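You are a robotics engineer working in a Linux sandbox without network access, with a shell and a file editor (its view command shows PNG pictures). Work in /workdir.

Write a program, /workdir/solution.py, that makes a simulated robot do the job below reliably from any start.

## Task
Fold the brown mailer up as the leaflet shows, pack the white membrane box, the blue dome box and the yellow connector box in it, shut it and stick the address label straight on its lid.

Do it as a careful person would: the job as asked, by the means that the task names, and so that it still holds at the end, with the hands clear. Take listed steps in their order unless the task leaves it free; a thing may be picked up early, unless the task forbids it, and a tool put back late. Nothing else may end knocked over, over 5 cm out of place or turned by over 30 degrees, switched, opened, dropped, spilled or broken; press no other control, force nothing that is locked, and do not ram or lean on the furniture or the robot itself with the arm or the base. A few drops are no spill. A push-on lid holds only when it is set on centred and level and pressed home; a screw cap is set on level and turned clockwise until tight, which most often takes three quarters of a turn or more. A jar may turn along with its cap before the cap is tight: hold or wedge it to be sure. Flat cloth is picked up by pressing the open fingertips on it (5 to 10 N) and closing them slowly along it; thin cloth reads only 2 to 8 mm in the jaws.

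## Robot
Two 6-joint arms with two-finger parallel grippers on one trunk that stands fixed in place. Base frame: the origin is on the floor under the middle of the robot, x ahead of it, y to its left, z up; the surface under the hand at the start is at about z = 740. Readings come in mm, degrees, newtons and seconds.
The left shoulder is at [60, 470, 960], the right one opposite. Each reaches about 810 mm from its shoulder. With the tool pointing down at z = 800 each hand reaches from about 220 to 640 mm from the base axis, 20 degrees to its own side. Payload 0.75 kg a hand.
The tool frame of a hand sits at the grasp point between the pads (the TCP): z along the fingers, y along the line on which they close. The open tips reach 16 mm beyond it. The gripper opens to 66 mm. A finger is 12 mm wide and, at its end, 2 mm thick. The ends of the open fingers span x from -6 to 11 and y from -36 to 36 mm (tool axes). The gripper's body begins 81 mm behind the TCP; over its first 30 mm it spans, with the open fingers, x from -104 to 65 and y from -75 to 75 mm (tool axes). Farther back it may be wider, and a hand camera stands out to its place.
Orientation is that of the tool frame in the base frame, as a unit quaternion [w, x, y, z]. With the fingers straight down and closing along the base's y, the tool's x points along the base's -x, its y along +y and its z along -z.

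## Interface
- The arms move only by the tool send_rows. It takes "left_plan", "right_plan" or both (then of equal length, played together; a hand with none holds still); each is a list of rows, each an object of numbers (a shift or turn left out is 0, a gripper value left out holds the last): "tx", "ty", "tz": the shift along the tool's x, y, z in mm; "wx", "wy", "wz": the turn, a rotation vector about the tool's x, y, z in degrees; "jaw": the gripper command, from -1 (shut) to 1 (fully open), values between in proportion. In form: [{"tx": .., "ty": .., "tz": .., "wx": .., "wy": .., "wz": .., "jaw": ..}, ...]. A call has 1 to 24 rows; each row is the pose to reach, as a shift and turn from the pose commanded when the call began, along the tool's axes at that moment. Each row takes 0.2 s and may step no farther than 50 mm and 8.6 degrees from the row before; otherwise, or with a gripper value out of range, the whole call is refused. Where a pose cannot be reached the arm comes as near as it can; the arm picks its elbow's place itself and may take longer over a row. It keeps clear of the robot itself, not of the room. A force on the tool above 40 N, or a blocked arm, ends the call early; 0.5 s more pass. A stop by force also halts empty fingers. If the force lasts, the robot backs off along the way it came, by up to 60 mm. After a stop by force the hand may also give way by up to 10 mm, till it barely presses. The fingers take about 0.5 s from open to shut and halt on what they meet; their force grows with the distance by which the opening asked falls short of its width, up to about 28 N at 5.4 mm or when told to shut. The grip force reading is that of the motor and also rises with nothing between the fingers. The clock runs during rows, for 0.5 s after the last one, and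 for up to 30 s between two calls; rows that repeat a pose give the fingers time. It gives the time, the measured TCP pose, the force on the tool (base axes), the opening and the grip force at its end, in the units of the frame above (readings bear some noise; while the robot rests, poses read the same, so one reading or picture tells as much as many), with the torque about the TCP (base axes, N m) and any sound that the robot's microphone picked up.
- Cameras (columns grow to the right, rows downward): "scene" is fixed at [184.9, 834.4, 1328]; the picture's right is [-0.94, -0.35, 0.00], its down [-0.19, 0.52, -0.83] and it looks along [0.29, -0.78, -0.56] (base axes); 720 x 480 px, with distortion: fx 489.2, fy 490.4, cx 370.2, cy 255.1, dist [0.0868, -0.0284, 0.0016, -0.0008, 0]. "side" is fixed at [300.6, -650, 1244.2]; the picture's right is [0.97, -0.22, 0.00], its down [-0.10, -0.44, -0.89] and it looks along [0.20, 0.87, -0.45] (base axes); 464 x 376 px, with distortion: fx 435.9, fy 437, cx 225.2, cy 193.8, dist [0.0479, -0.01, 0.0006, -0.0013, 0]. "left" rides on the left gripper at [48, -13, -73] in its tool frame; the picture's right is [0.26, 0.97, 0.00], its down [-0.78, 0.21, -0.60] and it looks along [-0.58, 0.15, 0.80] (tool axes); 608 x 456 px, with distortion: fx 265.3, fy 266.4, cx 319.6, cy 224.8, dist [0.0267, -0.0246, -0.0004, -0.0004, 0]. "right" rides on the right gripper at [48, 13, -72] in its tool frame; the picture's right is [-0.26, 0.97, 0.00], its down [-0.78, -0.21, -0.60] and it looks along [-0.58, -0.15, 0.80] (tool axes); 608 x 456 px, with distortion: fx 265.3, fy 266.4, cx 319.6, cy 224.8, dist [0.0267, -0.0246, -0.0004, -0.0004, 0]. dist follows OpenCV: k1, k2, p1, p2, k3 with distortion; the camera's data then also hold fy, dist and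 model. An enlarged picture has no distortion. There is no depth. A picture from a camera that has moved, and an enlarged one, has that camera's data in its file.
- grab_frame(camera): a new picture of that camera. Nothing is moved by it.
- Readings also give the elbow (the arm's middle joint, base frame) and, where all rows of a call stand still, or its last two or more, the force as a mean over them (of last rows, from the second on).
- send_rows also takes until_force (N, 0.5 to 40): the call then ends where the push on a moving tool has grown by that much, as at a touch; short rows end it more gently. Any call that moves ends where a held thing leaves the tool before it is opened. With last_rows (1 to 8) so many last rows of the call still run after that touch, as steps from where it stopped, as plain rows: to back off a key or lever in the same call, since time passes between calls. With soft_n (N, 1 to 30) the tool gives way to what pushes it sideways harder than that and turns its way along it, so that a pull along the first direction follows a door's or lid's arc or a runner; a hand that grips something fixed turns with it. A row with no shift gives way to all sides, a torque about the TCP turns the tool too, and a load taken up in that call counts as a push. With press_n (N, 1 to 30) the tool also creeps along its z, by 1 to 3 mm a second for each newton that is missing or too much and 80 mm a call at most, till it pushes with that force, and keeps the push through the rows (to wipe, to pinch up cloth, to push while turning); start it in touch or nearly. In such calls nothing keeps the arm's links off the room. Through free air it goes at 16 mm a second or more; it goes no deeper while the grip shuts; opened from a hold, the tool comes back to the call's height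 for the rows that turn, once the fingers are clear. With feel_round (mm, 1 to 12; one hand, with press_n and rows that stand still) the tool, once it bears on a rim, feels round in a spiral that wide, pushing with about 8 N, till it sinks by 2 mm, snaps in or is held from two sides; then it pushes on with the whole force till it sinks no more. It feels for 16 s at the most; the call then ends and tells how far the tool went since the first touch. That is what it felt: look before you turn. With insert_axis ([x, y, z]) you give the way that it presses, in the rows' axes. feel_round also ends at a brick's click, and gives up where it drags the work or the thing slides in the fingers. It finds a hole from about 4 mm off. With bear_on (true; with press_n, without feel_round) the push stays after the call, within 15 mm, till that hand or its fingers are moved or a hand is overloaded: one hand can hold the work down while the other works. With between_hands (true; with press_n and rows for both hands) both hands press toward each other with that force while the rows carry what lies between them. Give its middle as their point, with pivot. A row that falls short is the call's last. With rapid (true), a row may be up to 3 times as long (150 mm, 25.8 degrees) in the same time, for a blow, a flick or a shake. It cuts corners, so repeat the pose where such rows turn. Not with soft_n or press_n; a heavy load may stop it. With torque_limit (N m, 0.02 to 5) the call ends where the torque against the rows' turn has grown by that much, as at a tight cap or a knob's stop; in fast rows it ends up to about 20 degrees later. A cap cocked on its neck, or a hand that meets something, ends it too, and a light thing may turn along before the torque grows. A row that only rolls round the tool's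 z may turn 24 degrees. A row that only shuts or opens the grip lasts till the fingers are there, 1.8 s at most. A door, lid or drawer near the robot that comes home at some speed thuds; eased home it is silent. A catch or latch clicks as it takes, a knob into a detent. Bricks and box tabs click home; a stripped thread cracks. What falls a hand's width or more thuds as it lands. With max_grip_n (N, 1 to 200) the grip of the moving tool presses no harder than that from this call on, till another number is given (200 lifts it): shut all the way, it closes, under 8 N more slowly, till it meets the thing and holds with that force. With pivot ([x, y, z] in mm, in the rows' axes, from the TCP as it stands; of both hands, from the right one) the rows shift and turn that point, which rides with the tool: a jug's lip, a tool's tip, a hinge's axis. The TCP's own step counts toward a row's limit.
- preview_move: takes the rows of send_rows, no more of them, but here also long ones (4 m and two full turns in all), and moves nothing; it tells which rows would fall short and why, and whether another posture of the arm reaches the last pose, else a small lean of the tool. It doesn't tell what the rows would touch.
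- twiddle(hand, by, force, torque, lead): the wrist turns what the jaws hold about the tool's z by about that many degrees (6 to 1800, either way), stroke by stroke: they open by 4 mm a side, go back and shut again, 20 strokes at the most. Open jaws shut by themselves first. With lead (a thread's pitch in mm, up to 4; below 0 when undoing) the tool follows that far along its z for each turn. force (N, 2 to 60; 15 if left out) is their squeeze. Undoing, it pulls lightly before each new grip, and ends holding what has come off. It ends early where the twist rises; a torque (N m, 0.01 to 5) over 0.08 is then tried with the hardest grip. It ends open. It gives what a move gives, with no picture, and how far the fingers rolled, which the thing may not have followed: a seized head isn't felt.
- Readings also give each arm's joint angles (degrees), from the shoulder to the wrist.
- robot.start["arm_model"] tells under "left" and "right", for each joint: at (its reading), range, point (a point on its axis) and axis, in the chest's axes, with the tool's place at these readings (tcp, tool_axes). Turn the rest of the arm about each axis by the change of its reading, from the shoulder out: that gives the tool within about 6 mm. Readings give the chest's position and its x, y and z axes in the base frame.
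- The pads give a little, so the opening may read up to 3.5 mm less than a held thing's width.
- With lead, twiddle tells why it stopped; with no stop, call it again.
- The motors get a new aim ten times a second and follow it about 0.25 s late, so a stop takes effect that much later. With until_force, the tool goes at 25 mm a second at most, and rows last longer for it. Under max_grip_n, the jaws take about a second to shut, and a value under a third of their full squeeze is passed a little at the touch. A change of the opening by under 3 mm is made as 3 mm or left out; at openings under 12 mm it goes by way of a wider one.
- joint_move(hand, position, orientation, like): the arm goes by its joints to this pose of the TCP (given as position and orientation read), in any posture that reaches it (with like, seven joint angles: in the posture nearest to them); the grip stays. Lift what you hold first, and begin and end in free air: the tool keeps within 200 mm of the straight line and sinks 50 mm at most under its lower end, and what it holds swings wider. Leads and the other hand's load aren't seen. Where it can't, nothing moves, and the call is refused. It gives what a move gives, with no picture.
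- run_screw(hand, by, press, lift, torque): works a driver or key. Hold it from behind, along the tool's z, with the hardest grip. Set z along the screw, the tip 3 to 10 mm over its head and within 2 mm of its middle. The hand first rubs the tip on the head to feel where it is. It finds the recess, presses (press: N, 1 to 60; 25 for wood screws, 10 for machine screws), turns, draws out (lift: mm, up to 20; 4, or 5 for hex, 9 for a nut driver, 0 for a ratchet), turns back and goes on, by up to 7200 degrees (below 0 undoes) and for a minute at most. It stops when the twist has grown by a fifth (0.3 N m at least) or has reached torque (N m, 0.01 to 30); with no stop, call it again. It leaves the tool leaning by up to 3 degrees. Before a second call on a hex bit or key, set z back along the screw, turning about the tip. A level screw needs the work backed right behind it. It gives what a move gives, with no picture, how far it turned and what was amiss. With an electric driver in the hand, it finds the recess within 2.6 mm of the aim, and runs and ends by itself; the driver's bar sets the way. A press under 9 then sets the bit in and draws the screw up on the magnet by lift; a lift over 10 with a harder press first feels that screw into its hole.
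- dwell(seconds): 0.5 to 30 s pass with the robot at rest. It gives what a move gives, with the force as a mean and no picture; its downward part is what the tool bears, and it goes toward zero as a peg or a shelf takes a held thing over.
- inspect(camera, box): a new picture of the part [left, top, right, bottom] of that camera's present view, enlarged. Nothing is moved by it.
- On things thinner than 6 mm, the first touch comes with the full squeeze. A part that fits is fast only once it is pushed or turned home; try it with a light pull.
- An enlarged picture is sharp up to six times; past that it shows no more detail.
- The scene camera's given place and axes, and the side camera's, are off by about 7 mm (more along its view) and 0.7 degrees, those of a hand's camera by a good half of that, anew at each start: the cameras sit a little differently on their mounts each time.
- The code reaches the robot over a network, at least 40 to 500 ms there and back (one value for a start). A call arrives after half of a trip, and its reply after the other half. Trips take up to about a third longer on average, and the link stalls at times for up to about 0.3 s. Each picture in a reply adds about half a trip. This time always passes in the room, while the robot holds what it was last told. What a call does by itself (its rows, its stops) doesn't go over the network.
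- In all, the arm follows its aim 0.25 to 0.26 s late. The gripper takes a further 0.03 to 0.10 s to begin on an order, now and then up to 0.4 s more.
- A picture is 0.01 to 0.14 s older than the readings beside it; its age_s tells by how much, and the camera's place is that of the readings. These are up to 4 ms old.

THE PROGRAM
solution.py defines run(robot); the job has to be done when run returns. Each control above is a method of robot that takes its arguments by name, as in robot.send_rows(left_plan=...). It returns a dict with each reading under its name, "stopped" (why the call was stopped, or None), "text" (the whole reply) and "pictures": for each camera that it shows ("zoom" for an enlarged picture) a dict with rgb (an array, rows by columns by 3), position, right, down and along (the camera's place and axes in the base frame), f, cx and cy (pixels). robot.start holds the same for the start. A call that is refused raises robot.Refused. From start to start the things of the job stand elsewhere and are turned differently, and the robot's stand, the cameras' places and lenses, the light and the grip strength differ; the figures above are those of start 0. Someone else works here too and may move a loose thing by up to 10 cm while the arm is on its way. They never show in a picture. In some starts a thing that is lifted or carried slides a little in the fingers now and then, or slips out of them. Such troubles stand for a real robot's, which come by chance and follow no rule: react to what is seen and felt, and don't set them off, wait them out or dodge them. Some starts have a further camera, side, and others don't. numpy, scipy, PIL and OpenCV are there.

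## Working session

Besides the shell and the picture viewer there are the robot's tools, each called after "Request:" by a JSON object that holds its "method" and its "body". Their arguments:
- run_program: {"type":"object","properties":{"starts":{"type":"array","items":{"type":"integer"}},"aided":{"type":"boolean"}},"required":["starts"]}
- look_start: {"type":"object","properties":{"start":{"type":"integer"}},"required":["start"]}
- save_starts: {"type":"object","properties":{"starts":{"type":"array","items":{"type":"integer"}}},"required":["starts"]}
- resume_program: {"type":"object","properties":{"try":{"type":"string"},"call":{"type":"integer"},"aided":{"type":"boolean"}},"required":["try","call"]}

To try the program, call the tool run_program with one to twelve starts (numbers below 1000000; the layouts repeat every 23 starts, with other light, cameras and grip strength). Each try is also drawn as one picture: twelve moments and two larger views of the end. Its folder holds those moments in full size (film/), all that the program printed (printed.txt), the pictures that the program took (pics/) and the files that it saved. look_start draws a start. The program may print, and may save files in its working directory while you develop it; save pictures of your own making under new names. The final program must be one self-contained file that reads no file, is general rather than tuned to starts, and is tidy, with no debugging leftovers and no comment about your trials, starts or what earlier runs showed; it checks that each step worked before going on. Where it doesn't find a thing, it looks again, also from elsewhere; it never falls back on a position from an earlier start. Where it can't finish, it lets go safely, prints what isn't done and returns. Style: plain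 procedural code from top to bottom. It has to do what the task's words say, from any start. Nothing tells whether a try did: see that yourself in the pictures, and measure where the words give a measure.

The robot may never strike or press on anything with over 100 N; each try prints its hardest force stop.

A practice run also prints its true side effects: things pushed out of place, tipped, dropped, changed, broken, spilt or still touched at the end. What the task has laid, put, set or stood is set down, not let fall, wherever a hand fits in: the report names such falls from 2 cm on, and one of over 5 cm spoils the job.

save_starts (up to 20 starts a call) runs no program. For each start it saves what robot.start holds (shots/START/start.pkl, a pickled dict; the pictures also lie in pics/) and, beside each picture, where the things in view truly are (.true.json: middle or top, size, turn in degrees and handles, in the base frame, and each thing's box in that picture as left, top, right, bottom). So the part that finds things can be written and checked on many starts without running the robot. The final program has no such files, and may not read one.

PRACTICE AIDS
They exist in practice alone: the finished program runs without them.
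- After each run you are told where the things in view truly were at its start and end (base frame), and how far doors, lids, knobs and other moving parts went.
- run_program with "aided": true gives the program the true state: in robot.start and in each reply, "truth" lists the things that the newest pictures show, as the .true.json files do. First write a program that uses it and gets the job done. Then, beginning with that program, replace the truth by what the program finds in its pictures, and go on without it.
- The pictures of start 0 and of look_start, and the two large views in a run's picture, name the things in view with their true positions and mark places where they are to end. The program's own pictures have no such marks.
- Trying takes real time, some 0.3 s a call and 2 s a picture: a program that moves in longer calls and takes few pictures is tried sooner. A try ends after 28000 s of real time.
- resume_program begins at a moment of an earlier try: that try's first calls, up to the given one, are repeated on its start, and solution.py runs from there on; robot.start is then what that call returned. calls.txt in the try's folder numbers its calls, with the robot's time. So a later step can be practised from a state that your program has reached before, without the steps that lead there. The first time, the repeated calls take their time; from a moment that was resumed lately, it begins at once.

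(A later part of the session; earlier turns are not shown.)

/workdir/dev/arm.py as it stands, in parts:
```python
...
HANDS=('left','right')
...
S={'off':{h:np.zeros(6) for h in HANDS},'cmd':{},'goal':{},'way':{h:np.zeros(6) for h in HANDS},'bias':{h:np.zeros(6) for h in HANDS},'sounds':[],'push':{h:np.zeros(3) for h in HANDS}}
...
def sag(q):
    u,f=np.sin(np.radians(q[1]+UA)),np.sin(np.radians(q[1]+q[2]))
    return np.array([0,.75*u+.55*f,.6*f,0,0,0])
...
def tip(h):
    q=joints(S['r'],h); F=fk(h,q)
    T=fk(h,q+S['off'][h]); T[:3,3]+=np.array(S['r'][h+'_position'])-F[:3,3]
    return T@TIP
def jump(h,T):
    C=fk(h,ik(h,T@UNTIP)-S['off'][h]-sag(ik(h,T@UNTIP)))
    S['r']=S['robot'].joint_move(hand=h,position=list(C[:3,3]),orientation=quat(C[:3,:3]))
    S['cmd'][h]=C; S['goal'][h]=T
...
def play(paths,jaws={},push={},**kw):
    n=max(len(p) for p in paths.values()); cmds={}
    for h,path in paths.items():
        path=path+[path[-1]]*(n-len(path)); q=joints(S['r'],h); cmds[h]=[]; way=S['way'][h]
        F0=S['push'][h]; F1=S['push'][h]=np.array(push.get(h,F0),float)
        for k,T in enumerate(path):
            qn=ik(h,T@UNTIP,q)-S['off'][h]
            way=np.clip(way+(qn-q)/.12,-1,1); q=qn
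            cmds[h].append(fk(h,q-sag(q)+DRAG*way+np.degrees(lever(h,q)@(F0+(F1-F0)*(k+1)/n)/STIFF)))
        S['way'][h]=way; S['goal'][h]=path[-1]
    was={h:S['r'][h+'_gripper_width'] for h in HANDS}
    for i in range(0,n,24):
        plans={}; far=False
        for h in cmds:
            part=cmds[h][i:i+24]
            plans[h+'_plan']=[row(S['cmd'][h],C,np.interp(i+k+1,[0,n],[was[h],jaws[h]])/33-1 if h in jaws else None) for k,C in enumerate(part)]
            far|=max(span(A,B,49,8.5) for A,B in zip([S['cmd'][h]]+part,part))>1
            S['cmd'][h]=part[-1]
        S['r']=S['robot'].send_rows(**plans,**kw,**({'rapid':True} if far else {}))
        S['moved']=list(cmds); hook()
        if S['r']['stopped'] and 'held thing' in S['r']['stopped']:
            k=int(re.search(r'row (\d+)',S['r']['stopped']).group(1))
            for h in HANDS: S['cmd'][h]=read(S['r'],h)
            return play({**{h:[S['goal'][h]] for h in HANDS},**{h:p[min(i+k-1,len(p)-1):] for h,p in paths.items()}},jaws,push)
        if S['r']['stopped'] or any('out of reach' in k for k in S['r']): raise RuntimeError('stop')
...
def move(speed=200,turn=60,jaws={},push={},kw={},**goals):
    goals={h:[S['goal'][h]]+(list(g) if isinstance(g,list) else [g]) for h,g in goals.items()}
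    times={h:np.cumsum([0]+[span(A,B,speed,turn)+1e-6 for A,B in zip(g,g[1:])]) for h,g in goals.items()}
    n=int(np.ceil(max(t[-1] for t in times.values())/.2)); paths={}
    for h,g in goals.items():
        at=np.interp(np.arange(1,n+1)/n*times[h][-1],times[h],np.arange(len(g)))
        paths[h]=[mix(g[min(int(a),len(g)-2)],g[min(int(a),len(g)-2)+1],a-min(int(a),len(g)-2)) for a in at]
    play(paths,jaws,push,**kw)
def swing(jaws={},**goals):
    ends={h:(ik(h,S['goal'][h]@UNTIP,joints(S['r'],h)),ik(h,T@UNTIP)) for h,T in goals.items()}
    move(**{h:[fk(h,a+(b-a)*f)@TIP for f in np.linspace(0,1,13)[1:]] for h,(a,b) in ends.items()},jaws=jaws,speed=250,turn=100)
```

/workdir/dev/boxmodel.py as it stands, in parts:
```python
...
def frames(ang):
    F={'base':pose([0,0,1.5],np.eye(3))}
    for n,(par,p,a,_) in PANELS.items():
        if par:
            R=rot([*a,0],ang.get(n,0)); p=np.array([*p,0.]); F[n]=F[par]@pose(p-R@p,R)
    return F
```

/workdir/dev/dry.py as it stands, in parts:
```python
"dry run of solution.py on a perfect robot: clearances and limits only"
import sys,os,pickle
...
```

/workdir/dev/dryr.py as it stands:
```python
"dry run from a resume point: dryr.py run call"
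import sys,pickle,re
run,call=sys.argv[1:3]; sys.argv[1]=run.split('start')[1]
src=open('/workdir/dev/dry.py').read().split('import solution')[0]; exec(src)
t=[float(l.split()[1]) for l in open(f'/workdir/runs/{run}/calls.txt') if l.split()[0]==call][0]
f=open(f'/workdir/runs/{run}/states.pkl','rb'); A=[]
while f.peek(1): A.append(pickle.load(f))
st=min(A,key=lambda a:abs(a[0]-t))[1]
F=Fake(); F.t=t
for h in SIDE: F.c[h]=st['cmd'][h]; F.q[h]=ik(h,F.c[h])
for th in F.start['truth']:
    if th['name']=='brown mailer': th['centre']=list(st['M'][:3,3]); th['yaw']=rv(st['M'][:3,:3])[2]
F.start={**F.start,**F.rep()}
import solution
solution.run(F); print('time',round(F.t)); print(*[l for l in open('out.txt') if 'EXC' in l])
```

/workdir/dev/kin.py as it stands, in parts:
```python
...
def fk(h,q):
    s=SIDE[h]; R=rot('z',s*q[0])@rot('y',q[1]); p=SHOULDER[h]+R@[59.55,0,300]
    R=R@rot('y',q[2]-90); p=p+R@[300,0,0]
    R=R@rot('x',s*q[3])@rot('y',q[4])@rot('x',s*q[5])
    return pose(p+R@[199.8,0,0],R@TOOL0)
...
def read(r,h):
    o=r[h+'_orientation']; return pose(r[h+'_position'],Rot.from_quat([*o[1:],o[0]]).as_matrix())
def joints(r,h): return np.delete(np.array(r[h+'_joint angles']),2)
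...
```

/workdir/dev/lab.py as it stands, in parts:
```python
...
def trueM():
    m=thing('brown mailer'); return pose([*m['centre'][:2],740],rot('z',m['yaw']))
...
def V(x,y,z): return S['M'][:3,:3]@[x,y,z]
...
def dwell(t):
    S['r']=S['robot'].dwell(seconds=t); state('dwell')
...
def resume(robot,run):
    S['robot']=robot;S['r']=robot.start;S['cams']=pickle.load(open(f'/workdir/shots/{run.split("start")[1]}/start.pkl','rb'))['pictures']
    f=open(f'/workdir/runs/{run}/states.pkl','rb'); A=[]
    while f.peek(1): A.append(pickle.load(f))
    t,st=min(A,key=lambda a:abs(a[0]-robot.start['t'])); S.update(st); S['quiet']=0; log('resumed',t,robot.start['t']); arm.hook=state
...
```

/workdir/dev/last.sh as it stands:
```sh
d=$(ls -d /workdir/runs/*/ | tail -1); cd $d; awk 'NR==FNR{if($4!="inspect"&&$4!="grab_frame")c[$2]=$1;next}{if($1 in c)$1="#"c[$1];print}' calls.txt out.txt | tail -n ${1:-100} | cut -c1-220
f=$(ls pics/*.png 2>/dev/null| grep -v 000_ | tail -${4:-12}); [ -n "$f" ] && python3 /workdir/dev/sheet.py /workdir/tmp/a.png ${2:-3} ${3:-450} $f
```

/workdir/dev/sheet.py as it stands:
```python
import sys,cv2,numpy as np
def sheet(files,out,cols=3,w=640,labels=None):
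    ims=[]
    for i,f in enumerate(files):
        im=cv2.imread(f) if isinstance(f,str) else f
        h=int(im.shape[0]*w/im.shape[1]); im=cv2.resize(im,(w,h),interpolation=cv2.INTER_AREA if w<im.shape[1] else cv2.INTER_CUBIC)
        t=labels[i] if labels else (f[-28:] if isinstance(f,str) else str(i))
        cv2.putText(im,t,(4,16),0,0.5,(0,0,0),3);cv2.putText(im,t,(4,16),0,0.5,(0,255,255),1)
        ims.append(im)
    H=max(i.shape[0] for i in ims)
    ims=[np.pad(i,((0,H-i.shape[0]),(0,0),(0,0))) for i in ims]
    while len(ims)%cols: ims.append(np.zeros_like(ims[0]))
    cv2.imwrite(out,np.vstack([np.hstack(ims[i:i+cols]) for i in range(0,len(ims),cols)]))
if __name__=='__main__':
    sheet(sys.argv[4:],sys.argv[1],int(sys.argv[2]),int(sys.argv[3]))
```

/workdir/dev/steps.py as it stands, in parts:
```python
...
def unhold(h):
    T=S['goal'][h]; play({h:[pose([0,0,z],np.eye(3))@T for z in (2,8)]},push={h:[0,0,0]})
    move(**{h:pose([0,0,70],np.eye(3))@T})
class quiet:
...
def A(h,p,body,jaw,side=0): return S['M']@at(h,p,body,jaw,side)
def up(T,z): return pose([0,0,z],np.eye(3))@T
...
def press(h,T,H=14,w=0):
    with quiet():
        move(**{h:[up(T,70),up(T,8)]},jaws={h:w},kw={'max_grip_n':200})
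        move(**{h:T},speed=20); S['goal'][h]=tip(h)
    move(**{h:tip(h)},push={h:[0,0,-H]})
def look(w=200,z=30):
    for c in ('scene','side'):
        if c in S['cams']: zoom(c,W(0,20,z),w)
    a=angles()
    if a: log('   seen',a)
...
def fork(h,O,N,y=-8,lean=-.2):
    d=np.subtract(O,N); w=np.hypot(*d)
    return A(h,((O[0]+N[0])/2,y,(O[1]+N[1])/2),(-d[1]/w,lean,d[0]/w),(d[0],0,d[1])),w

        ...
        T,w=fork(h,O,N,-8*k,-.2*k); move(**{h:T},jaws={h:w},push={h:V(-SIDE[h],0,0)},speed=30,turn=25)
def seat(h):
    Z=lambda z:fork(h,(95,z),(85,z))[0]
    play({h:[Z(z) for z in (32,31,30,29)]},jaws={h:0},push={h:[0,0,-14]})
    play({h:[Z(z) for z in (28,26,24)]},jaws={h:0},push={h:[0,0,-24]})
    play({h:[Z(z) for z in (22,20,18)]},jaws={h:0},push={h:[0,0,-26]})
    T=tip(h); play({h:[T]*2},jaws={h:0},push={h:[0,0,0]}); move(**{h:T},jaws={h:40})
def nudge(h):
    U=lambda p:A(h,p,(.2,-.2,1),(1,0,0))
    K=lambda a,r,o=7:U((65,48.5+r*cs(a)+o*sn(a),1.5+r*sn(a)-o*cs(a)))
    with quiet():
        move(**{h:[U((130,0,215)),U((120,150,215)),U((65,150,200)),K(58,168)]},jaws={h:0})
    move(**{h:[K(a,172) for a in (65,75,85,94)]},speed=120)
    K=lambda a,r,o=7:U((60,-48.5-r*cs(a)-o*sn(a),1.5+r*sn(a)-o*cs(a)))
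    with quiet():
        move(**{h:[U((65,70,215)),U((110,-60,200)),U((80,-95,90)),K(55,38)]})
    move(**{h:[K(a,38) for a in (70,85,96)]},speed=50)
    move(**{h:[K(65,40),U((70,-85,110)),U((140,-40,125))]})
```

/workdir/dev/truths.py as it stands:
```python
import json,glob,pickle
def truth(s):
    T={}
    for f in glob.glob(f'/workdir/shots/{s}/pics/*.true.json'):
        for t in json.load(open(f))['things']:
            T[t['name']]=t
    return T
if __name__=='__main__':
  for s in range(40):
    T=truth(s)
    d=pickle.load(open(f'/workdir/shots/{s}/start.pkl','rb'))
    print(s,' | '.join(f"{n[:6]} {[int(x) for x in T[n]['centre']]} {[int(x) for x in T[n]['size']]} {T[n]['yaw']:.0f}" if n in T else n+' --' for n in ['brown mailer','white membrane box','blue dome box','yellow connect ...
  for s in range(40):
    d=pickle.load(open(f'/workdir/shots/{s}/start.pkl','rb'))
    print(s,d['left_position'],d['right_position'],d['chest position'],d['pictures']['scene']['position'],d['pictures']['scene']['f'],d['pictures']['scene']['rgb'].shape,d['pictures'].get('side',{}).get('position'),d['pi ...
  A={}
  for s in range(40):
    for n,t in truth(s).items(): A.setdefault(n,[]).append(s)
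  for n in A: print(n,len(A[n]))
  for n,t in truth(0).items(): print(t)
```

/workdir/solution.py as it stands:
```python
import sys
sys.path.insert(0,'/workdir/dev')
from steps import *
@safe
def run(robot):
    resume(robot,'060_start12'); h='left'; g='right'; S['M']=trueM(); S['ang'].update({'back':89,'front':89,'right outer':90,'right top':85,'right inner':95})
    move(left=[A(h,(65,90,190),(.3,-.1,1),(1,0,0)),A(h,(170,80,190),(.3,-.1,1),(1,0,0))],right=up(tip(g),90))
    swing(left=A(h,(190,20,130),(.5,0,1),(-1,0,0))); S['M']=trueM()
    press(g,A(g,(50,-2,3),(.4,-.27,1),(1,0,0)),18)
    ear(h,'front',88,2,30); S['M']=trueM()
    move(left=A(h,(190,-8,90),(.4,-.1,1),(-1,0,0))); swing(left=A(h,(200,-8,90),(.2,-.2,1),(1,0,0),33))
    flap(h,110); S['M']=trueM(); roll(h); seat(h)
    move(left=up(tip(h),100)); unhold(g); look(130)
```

```bash
cd /workdir; bash dev/last.sh 50 2 560 6 | cut -c1-130
```

```text
resumed 295.7 295.7
#214 7 l-169,83,197 e1,3,7 w0/16 F-0 r82,-3,119 e-4,1,9 w60/0 F-2 l=2
#215 8 l-188,22,136 e2,2,6 w0/16 F-0
#218 9 r55,-6,3 e11,-7,-15 w0/16 F9 356,7,741,-86,0 riw=85 rwt=94
#221 10 l-61,-25,31 e8,-2,6 w0/16 F-0 355,7,741,-86,0
#222 10 dwell l-60,-25,31 e9,-1,6 w0/16 F0
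#223 10 l-88,-14,76 e3,2,5 w0/16 F-2
#224 11 l-186,-7,96 e4,1,6 w0/16 F-2
#225 11 l-165,-8,102 e3,2,5 w0/16 F-0
#227 12 l-151,-3,16 e-0,5,4 w2/20 F2 liw=63 low=4 lwt=14
#228 12 l-129,16,65 e-31,24,-4 w4/20 F1 364,3,758,-90,10 fw=84 lfe=40 liw=-32 low=10 lwt=108
#232 12 l-95,-9,53 e6,-1,6 w0/16 F1 361,2,741,-88,0 fw=88 liw=3 low=1
#233 12 l-133,-4,36 e-2,4,3 w0/16 F1 lwt=51
#234 12 l-136,-4,12 e5,4,4 w0/16 F1 lfe=51
#235 12 dwell l-136,-4,12 e5,4,5 w0/15 F2 lfe=53
#236 12 l-87,-9,61 e9,-1,7 w0/16 F1 fw=90 lfe=51
#237 12 dwell l-87,-9,61 e10,-1,7 w0/16 F-0
#240 12 l-123,-8,121 e3,-0,6 w40/0 F-2
#241 12 l-146,2,57 e2,2,5 w10/0 F2
#242 12 l-142,1,42 e3,1,6 w47/0 F1
#243 12 l-113,2,48 e5,2,8 w50/0 F0
#244 12 l-90,-0,45 e7,1,8 w43/0 F2
#245 12 l-90,-5,41 e6,-1,6 w35/0 F2
#246 12 l-88,-7,42 e8,1,9 w27/0 F1
#247 12 l-79,-6,43 e8,2,9 w19/0 F1
#248 12 l-91,-10,23 e-1,-2,-6 w0/16 F1
#249 12 l-105,-15,5 e-15,-7,-19 w0/16 F3 lfe=12
#250 12 l-104,-14,4 e-14,-6,-14 w0/16 F14
#251 12 l-100,-11,6 e4,3,2 w0/16 F0 lfe=21
#252 12 l-101,-12,5 e2,1,2 w40/0 F-1 lfe=20
#253 13 l-97,-11,111 e5,1,6 w40/0 F-2 lfe=30
#254 13 r21,5,36 e-3,2,9 w0/16 F-2 361,3,741,-88,0
#255 13 r20,6,98 e-3,3,9 w0/16 F-3
```

```bash
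cd /workdir
python3 - <<'E'
s=open('dev/arm.py').read()
s=s.replace("for h in HANDS: S['cmd'][h]=read(S['r'],h)","for h in HANDS: q=joints(S['r'],h); S['cmd'][h]=fk(h,q-sag(q))")
open('dev/arm.py','w').write(s)
s=open('solution.py').read()
s=s.replace("    swing(left=A(h,(190,20,130)","    for k in HANDS: jump(k,S['goal'][k])\n    swing(left=A(h,(190,20,130)")
s=s.replace("unhold(g); look","unhold(g)\n    for k in HANDS: jump(k,S['goal'][k])\n    move(left=up(tip(h),10)); look")
open('solution.py','w').write(s)
E
```

```text
(no output)
```

Request:
{"method": "resume_program", "body": {"try": "060_start12", "call": 213, "aided": true}}

```text
start 12: the program ran to its end; ended at 364 s after 50 calls; force stops 0; side effects: none; picture: runs/062_start12/film.png
truly, at the start (base frame, mm): brown mailer middle [395.0, 18.0, 741.0], turned -88.0 degrees; white membrane box middle [310.0, 208.0, 748.0], turned -102.0 degrees; brown mailer inside top [399.0, 18.0, 743.0], turned -88.0 degrees; blue dome box middle [494.0, 276.0, 748.0], turned -14.0 degrees; yellow connector box middle [623.0, 177.0, 748.0], turned -95.0 degrees; address label middle [299.0, -358.0, 815.0], turned -80.0 degrees; brown mailer right front ear middle [328.0, -95.0, 741.0], turned to -0.0 degrees (shut 90.0, open 0.0); brown mailer right outer wall middle [400.0, -100.0, 741.0], turned to -0.0 degrees (shut 90.0, open 0.0); brown mailer right wall top middle [401.0, -128.0, 741.0], turned to 0.0 degrees (shut 90.0, open 0.0); brown mailer right inner wall middle [402.0, -155.0, 741.0], turned to 0.0 degrees (shut 90.0, open 0.0); brown mailer front wall middle [322.0, 15.0, 741.0], turned to 0.0 degrees (shut 90.0, open 0.0); brown mailer right back ear middle [471.0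, -90.0, 741.0], turned to 0.0 degrees (shut 90.0, open 0.0); brown mailer back wall middle [468.0, 21.0, 741.0], turned to -0.0 degrees (shut 90.0, open 0.0); brown mailer left inner wall middle [388.0, 191.0, 741.0], turned to 0.0 degrees (shut 90.0, open 0.0); brown mailer left wall top middle [389.0, 164.0, 741.0], turned to 0.0 degrees (shut 90.0, open 0.0); brown mailer right lid wing middle [544.0, -76.0, 741.0], turned to 0.0 degrees (shut 90.0, open 0.0)
truly, at the end (base frame, mm): brown mailer middle [357.0, 8.0, 741.0], turned -86.0 degrees; white membrane box middle [329.0, 422.0, 748.0], turned -180.0 degrees; brown mailer inside top [361.0, 8.0, 743.0], turned -86.0 degrees; blue dome box middle [515.0, 199.0, 748.0], turned -10.0 degrees; yellow connector box middle [623.0, 177.0, 748.0], turned -95.0 degrees; address label middle [299.0, -358.0, 815.0], turned -80.0 degrees; brown mailer right wall top middle [364.0, -82.0, 791.0], turned to 84.0 degrees (shut 90.0, open 0.0); brown mailer right inner wall middle [363.0, -78.0, 768.0], turned to 95.1 degrees (shut 90.0, open 0.0); brown mailer lid middle [407.0, 12.0, 837.0], turned to 0.7 degrees (shut 90.0, open 0.0); brown mailer right outer wall middle [364.0, -85.0, 766.0], turned to 89.4 degrees (shut 90.0, open 0.0); brown mailer right front ear middle [335.0, -84.0, 765.0], turned to 89.4 degrees (shut 90.0, open 0.0); brown mailer left lid wing middle [400.0, 111.0, 838.0], turned to -1.3 degrees (shut 90.0, open 0.0); brown mailer right lid wing middle [415.0, -87.0, 838.0], turned to -0.2 degrees (shut 90.0, open 0.0); brown mailer right back ear middle [392.0, -80.0, 765.0], turned to 89.4 degrees (shut 90.0, open 0.0); brown mailer front wall middle [308.0, 4.0, 766.0], turned to 88.6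 degrees (shut 90.0, open 0.0); brown mailer left inner wall middle [348.0, 114.0, 803.0], turned to 25.7 degrees (shut 90.0, open 0.0)
truly, parts that move: brown mailer right front ear turns from 90 (shut) to 0 (open) degrees: -0 at the start, -0 to 89.4 on the way, 89.4 at the end; brown mailer right outer wall turns from 90 (shut) to 0 (open) degrees: -0 at the start, -0 to 89.5 on the way, 89.4 at the end; brown mailer right wall top turns from 90 (shut) to 0 (open) degrees: 0 at the start, 0 to 84.3 on the way, 84 at the end; brown mailer right inner wall turns from 90 (shut) to 0 (open) degrees: 0 at the start, 0 to 97.9 on the way, 95.1 at the end; brown mailer front wall turns from 90 (shut) to 0 (open) degrees: 0 at the start, 0 to 88.7 on the way, 88.6 at the end; brown mailer right back ear turns from 90 (shut) to 0 (open) degrees: 0 at the start, 0 to 89.4 on the way, 89.4 at the end; brown mailer back wall turns from 90 (shut) to 0 (open) degrees: -0 at the start, -0 to 88.8 on the way, 88.5 at the end; brown mailer left inner wall turns from 90 (shut) to 0 (open) degrees: 0 at the start, 0 to 74.5 on the way, 25.7 at the end
```

```bash
cd /workdir; bash dev/last.sh 50 2 560 6 | cut -c1-130
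```

```text
resumed 295.7 295.7
#214 7 l-169,83,197 e1,3,7 w0/16 F-0 r82,-4,119 e-4,1,9 w60/0 F-2 l=2
#217 9 l-190,21,129 e-0,1,-1 w0/16 F-1
#220 10 r50,-2,3 e1,0,-0 w0/15 F17 359,11,741,-86,0 riw=95 rwt=84
#223 11 l-67,-23,24 e2,1,-1 w0/16 F1 lfe=126
#224 11 dwell l-66,-24,24 e3,-0,-1 w0/16 F2 358,11,741,-86,0 lfe=130
#225 11 l-92,-17,68 e-0,-1,-2 w0/15 F-2 lfe=72
#226 12 l-189,-7,89 e1,1,-1 w0/15 F-2
#227 12 l-168,-10,95 e-0,-1,-2 w0/16 F0
#229 13 l-151,-6,12 e-1,2,0 w2/20 F7 358,10,741,-86,0 liw=74 lwt=7
#230 13 l-99,-6,66 e-1,2,-3 w2/20 F-1 lfe=89 liw=3 low=86 lwt=-3
#234 13 l-100,-8,47 e1,0,-0 w2/20 F-1 lbe=88 liw=8 low=82
#235 13 l-130,-7,33 e1,1,0 w5/20 F2 lbe=83 lfe=83 liw=10 low=40 lwt=54
#236 13 l-142,-7,6 e-2,1,-1 w3/20 F7 lbe=80 lfe=77 liw=15 low=2 lwt=101
#237 13 dwell l-141,-7,6 e-2,1,-1 w3/20 F5 lfe=78
#238 13 l-95,-7,54 e2,1,1 w2/20 F2 lbe=89 lfe=89 liw=-0 low=88 lwt=11
#239 13 dwell l-94,-7,54 e2,1,1 w2/20 F2 lwt=10
#242 13 l-125,-11,114 e1,-3,-1 w40/0 F-2 liw=13 lwt=40
#243 13 l-150,2,50 e-3,2,-2 w10/0 F2 lfe=84 low=46
#244 13 l-147,0,36 e-1,0,-0 w48/0 F4 lbe=87 lfe=87 liw=29 low=66 lwt=71
#245 13 l-118,1,40 e1,0,-0 w51/0 F1 lbe=89 lfe=89 low=84 lwt=59
#246 13 l-95,-0,38 e1,1,-0 w42/1 F2 liw=33 low=90
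#247 13 l-96,-2,35 e0,3,0 w36/1 F0 liw=37 lwt=71
#248 13 l-83,-4,38 e0,4,3 w27/2 F4 liw=42 lwt=83
#249 13 l-88,-3,36 e-1,5,2 w19/1 F2 359,10,741,-86,0 liw=51 low=88 lwt=96 stopped: stopped in row 1 (left hand): the held thing le
#250 13 l-86,-6,35 e0,2,1 w19/2 F4 r39,-1,4 e3,-2,-0 w0/16 F17 357,9,741,-86,0 lwt=98
#251 13 l-86,-6,34 e4,2,5 w15/20 F23 357,8,741,-86,0 liw=58 low=90
#252 13 l-86,-6,33 e4,2,9 w16/19 F35
#253 13 l-85,-6,29 e5,2,11 w18/20 F37
#254 13 l-85,-6,29 e0,-0,-0 w17/20 F9
#255 13 l-85,-6,29 e1,0,-0 w40/0 F0 liw=46 low=88 lwt=92
#256 14 l-83,-4,126 e2,2,-3 w40/0 F-2 liw=26 lwt=56
#257 14 r40,-2,6 e4,-3,-5 w0/16 F-2
#258 14 r39,0,71 e3,-1,-3 w0/16 F-2
#261 16 l-84,-4,134 e-0,0,-0 w40/0 F-3
```

```bash
cd /workdir
python3 - <<'E'
s=open('dev/steps.py').read()
a=s.index("def seat(h)"); b=s.index("def nudge")
s=s[:a]+"""def seat(h):
    Z=lambda z,w=10:fork(h,(95,z),(95-w,z))[0]
    move(**{h:Z(19,27)},jaws={h:27},speed=25)
    play({h:[Z(20,22),Z(22,17),Z(24,13),Z(25),Z(26)]},jaws={h:9},push={h:[0,0,0]})
    play({h:[Z(26)]*3},jaws={h:0})
    play({h:[Z(z) for z in (26,24,22)]},jaws={h:0},push={h:[0,0,-22]})
    play({h:[Z(z) for z in (20,18,16)]},jaws={h:0},push={h:[0,0,-25]})
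    T=tip(h); play({h:[T]*2},jaws={h:0},push={h:[0,0,0]}); move(**{h:T},jaws={h:40})
"""+s[b:]
open('dev/steps.py','w').write(s)
E
cat > solution.py <<'E'
import sys
sys.path.insert(0,'/workdir/dev')
from steps import *
@safe
def run(robot):
    resume(robot,'062_start12'); h='left'; g='right'; S['M']=trueM()
    seat(h)
    move(left=up(tip(h),100)); unhold(g)
    for k in HANDS: jump(k,S['goal'][k])
    move(left=up(tip(h),10)); look(130)
E
```

```text
(no output)
```

Request:
{"method": "resume_program", "body": {"try": "062_start12", "call": 250, "aided": true}}

```text
start 12: the program ran to its end; ended at 377 s after 15 calls; force stops 0; side effects: none; picture: runs/063_start12/film.png
truly, at the start (base frame, mm): brown mailer middle [395.0, 18.0, 741.0], turned -88.0 degrees; white membrane box middle [310.0, 208.0, 748.0], turned -102.0 degrees; brown mailer inside top [399.0, 18.0, 743.0], turned -88.0 degrees; blue dome box middle [494.0, 276.0, 748.0], turned -14.0 degrees; yellow connector box middle [623.0, 177.0, 748.0], turned -95.0 degrees; address label middle [299.0, -358.0, 815.0], turned -80.0 degrees; brown mailer right front ear middle [328.0, -95.0, 741.0], turned to -0.0 degrees (shut 90.0, open 0.0); brown mailer right outer wall middle [400.0, -100.0, 741.0], turned to -0.0 degrees (shut 90.0, open 0.0); brown mailer right wall top middle [401.0, -128.0, 741.0], turned to 0.0 degrees (shut 90.0, open 0.0); brown mailer right inner wall middle [402.0, -155.0, 741.0], turned to 0.0 degrees (shut 90.0, open 0.0); brown mailer front wall middle [322.0, 15.0, 741.0], turned to 0.0 degrees (shut 90.0, open 0.0); brown mailer right back ear middle [471.0, -90.0, 741.0], turned to 0.0 degrees (shut 90.0, open 0.0); brown mailer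 back wall middle [468.0, 21.0, 741.0], turned to -0.0 degrees (shut 90.0, open 0.0); brown mailer left inner wall middle [388.0, 191.0, 741.0], turned to 0.0 degrees (shut 90.0, open 0.0); brown mailer left wall top middle [389.0, 164.0, 741.0], turned to 0.0 degrees (shut 90.0, open 0.0); brown mailer right lid wing middle [544.0, -76.0, 741.0], turned to 0.0 degrees (shut 90.0, open 0.0)
truly, at the end (base frame, mm): brown mailer middle [354.0, 8.0, 741.0], turned -84.0 degrees; white membrane box middle [329.0, 422.0, 748.0], turned -180.0 degrees; brown mailer inside top [358.0, 9.0, 743.0], turned -84.0 degrees; blue dome box middle [515.0, 199.0, 748.0], turned -10.0 degrees; yellow connector box middle [623.0, 177.0, 748.0], turned -95.0 degrees; address label middle [299.0, -358.0, 815.0], turned -80.0 degrees; brown mailer right wall top middle [363.0, -81.0, 791.0], turned to 84.0 degrees (shut 90.0, open 0.0); brown mailer lid middle [403.0, 14.0, 837.0], turned to 0.7 degrees (shut 90.0, open 0.0); brown mailer left lid wing middle [393.0, 112.0, 838.0], turned to -1.3 degrees (shut 90.0, open 0.0); brown mailer right inner wall middle [363.0, -78.0, 768.0], turned to 95.2 degrees (shut 90.0, open 0.0); brown mailer right lid wing middle [414.0, -85.0, 838.0], turned to -0.2 degrees (shut 90.0, open 0.0); brown mailer right outer wall middle [364.0, -85.0, 766.0], turned to 89.4 degrees (shut 90.0, open 0.0); brown mailer right front ear middle [335.0, -84.0, 765.0], turned to 89.4 degrees (shut 90.0, open 0.0); brown mailer right back ear middle [391.0, -78.0, 765.0], turned to 89.4 degrees (shut 90.0, open 0.0); brown mailer left wall top middle [344.0, 98.0, 791.0], turned to 83.8 degrees (shut 90.0, open 0.0); brown mailer front wall middle [305.0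, 3.0, 766.0], turned to 89.0 degrees (shut 90.0, open 0.0)
truly, parts that move: brown mailer right front ear turns from 90 (shut) to 0 (open) degrees: -0 at the start, -0 to 89.4 on the way, 89.4 at the end; brown mailer right outer wall turns from 90 (shut) to 0 (open) degrees: -0 at the start, -0 to 89.5 on the way, 89.4 at the end; brown mailer right wall top turns from 90 (shut) to 0 (open) degrees: 0 at the start, 0 to 84.3 on the way, 84 at the end; brown mailer right inner wall turns from 90 (shut) to 0 (open) degrees: 0 at the start, 0 to 97.9 on the way, 95.2 at the end; brown mailer front wall turns from 90 (shut) to 0 (open) degrees: 0 at the start, 0 to 89 on the way, 89 at the end; brown mailer right back ear turns from 90 (shut) to 0 (open) degrees: 0 at the start, 0 to 89.4 on the way, 89.4 at the end; brown mailer back wall turns from 90 (shut) to 0 (open) degrees: -0 at the start, -0 to 89.2 on the way, 89.2 at the end; brown mailer left inner wall turns from 90 (shut) to 0 (open) degrees: 0 at the start, 0 to 109.6 on the way, 95.3 at the end
```

```bash
cd /workdir; bash dev/last.sh 50 2 560 6 | cut -c1-130
```

```text
resumed 352.6 352.6
#251 7 l-81,-6,19 e0,2,0 w27/3 F4 357,8,741,-86,0 liw=52 low=90
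#252 7 l-90,-8,23 e0,0,-3 w10/8 F-6 356,8,741,-85,0 liw=108 lwt=70
#253 7 l-91,-12,23 e-1,-4,-3 w9/10 F-7 353,8,742,-84,0 liw=110
#254 7 l-91,-11,18 e-1,-3,-4 w9/20 F21 353,8,741,-84,0 liw=97 lwt=83 heard: click
#255 7 l-91,-11,14 e-1,-3,-2 w9/20 F25
#256 7 l-91,-11,14 e0,-0,-0 w9/20 F5 liw=96 lwt=85
#257 7 l-90,-11,13 e1,0,-0 w40/0 F1
#258 8 l-91,-11,111 e-1,-1,-3 w40/0 F-3
#259 8 r39,-1,5 e3,-4,-7 w0/15 F-2 354,8,741,-84,0
#260 8 r36,2,72 e0,-0,-2 w0/16 F-3
#263 10 l-90,-10,122 e0,0,0 w40/0 F-2
```

View /workdir/tmp/a.png

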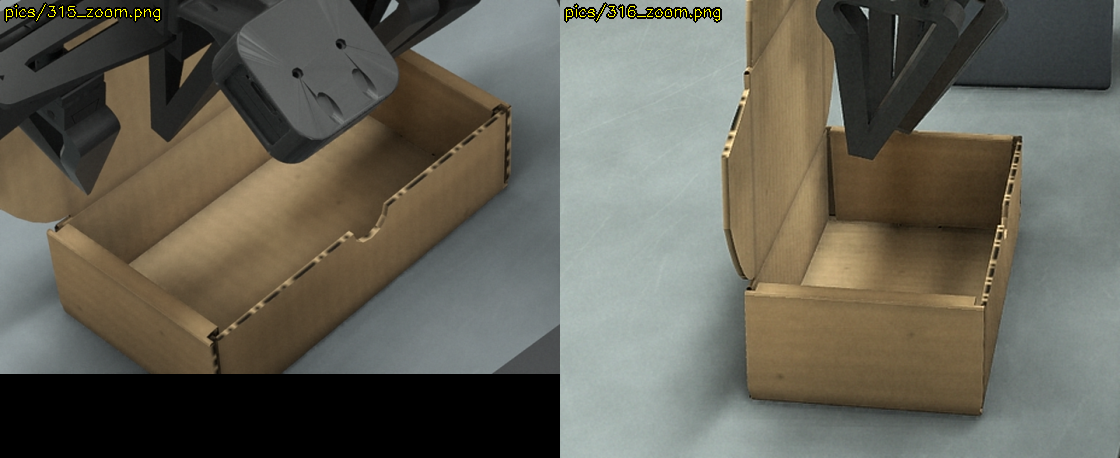

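```bash
cd /workdir; ls tmp | head -50; ls runs/00*/pics | head -40; python3 -c "
import sys; sys.path.insert(0,'dev')
import truths
for k,v in truths.truth(12).items(): print({a:b for a,b in v.items() if a not in('box',)})
" | cut -c1-420 | grep -v "ear\|wall"
```

```text
a.png
an1.py
an2.py
an3.py
an4.py
an5.py
an6.py
blank.png
cal.pkl
l.txt
out.txt
states.pkl
runs/003_start0/pics:
000_left.json
000_left.png
000_right.json
000_right.png
000_scene.json
000_scene.png
000_side.json
000_side.png
001_zoom.json
001_zoom.png
002_zoom.json
002_zoom.png
003_zoom.json
003_zoom.png
004_zoom.json
004_zoom.png
005_zoom.json
005_zoom.png
006_zoom.json
006_zoom.png
007_zoom.json
007_zoom.png
008_zoom.json
008_zoom.png
009_zoom.json
009_zoom.png
010_zoom.json
010_zoom.png

runs/004_start1/pics:
000_left.json
000_left.png
000_right.json
000_right.png
000_scene.json
000_scene.png
000_side.json
000_side.png

{'name': 'brown mailer', 'centre': [395.0, 18.0, 741.0], 'size': [186.0, 97.0, 3.0], 'yaw': -88.0, 'tilt': 0, 'foot_top_z': [740.0, 743.0]}
{'name': 'white membrane box', 'centre': [310.0, 208.0, 748.0], 'size': [100.0, 56.0, 16.0], 'yaw': -102.0, 'tilt': 0, 'foot_top_z': [740.0, 756.0]}
{'name': 'brown mailer inside', 'top': [399.0, 18.0, 743.0], 'size': [142.0, 70.0], 'yaw': -88.0}
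{'name': 'blue dome box', 'centre': [494.0, 276.0, 748.0], 'size': [62.0, 36.0, 16.0], 'yaw': -14.0, 'tilt': 0, 'foot_top_z': [740.0, 756.0]}
{'name': 'yellow connector box', 'centre': [623.0, 177.0, 748.0], 'size': [56.0, 30.0, 16.0], 'yaw': -95.0, 'tilt': 0, 'foot_top_z': [740.0, 756.0]}
{'name': 'address label', 'centre': [299.0, -358.0, 815.0], 'size': [76.0, 44.0, 0.0], 'yaw': -80.0, 'tilt': 0, 'foot_top_z': [815.0, 816.0]}
{'name': 'brown mailer right lid wing', 'centre': [544.0, -76.0, 741.0], 'handles': [[555.0, -90.0, 741.0]], 'moves': 'turns', 'axis': [-1.0, -0.04, 0.0], 'pivot': [541.0, -58.0, 741.0], 'now': 0.0, 'shut_open': [90.0, 0.0]}
```

```bash
cd /workdir; python3 dev/sheet.py tmp/a.png 3 420 runs/003_start0/pics/00[5-9]_zoom.png runs/003_start0/pics/010_zoom.png
```

```text
(no output)
```

View /workdir/tmp/a.png

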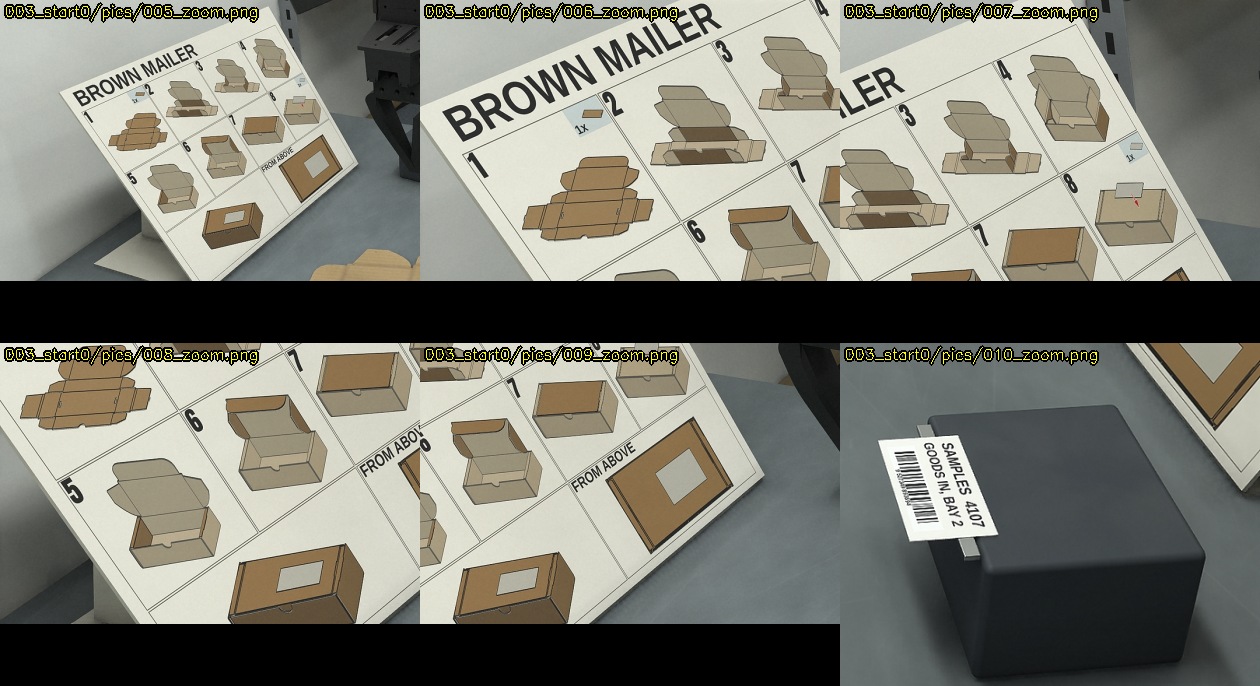

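```bash
cd /workdir; cat >> dev/steps.py <<'E'
TRAY={'front':89,'back':89,**{h+' '+n:90 for h in HANDS for n in ('outer','top','inner','front ear','back ear')}}
def wing(h,top=162):
    def E(e):
        F=frames({'back':89,'right wing':e})['right wing']
        return A(h,(F@[110,160,-7,1])[:3],(.2,.1-.65*min(e/140,1),1),(1,0,0)),1.5*V(*(F[:3,2]*[SIDE[h],1,1]))
    with quiet():
        move(**{h:[up(E(-25)[0],45),E(-25)[0]]},jaws={h:0},speed=120)
    for es in ((0,20,40),(60,80,100),(120,140),(top,)): move(**{h:[E(e)[0] for e in es]},push={h:E(es[-1])[1]},speed=50); S['ang'][h+' wing']=es[-1]
    dwell(5); S['ang'][h+' wing']=92
    move(**{h:[E(130)[0],E(100)[0],up(E(85)[0],40)]},push={h:[0,0,0]},speed=80)
def tuckgrip(h,l,t,s=8,off=0,x=35):
    return S['M']@frames({'back':89,'lid':l,'tuck':t})['tuck']@at(h,(x,191+s,off),(.35,1,0),(0,0,-1))
E
cat > solution.py <<'E'
import sys
sys.path.insert(0,'/workdir/dev')
from steps import *
@safe
def run(robot):
    resume(robot,'063_start12'); S['M']=trueM(); ang=S['ang']=dict(TRAY)
    for h,g in (HANDS[::-1],HANDS):
        with quiet(): move(**{h:A(h,(130,0,170),(.2,0,1),(1,0,0)),g:A(g,(70,-30,150),(.3,-.3,1),(1,0,0))})
        press(g,A(g,(50,-8,3),(.45,-.3,1),(1,0,0)),16); S['M']=trueM()
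        wing(h)
        if h=='right': unhold(g)
    S['M']=trueM(); K=lambda *a:tuckgrip(h,*a)
    move(left=up(tip(h),70)); swing(left=K(0,0,75),jaws={h:30}); move(left=K(0,0),speed=100); play({h:[K(0,0)]*3},jaws={h:0})
    for part in (((-10,20),(-20,45)),((-35,75),(-45,100)),((-52,120),)): ang['lid'],ang['tuck']=part[-1]; move(left=[K(*a) for a in part],turn=40,speed=60,push={h:V(0,2,0)})
    dwell(4); look(150); ang.update(lid=-30,tuck=70)
    move(left=[K(-42,95),K(-30,70)],push={h:[0,0,0]}); move(left=K(-30,70,14),jaws={h:30},speed=15); move(left=K(-30,70,80)); unhold(g); look(150)
E
python3 dev/dryr.py 063_start12 263 | cut -c1-200
```

```text
line | [9] | left joint-[  56.0   33.0  109.0  -12.0    9.0 -111.0] 19
line | [9] | left joint-[  56.0   34.0  109.0  -14.0    8.0 -110.0] 16
line | [11] | left joint-[  56.0   33.0  109.0  -12.0   10.0 -111.0] 19
line | [9] | right cam-right wing 4 | right joint-[  55.0   35.0  105.0   13.0   12.0 -144.0] 24
line | [9] | right cam-right wing 5 | right joint-[  55.0   36.0  105.0   14.0   11.0 -145.0] 22
line | [14] | right cam-right wing 6
line | [14] | left joint-[ 56.0  31.0 102.0 -96.0  30.0 223.0] -96
line | [14] | left joint-[  58.0   37.0  104.0 -117.0   44.0  241.0] -131
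line | [16] | left joint-[  56.0   33.0  103.0 -103.0   34.0  229.0] -109 | right cam-right wing 8
line | [16] | left joint-[ 54.0  26.0  98.0 -50.0  26.0 182.0] -13
line | [16] | left joint-[ 60.0  17.0 100.0 -44.0  33.0 178.0] -6
time 435
```

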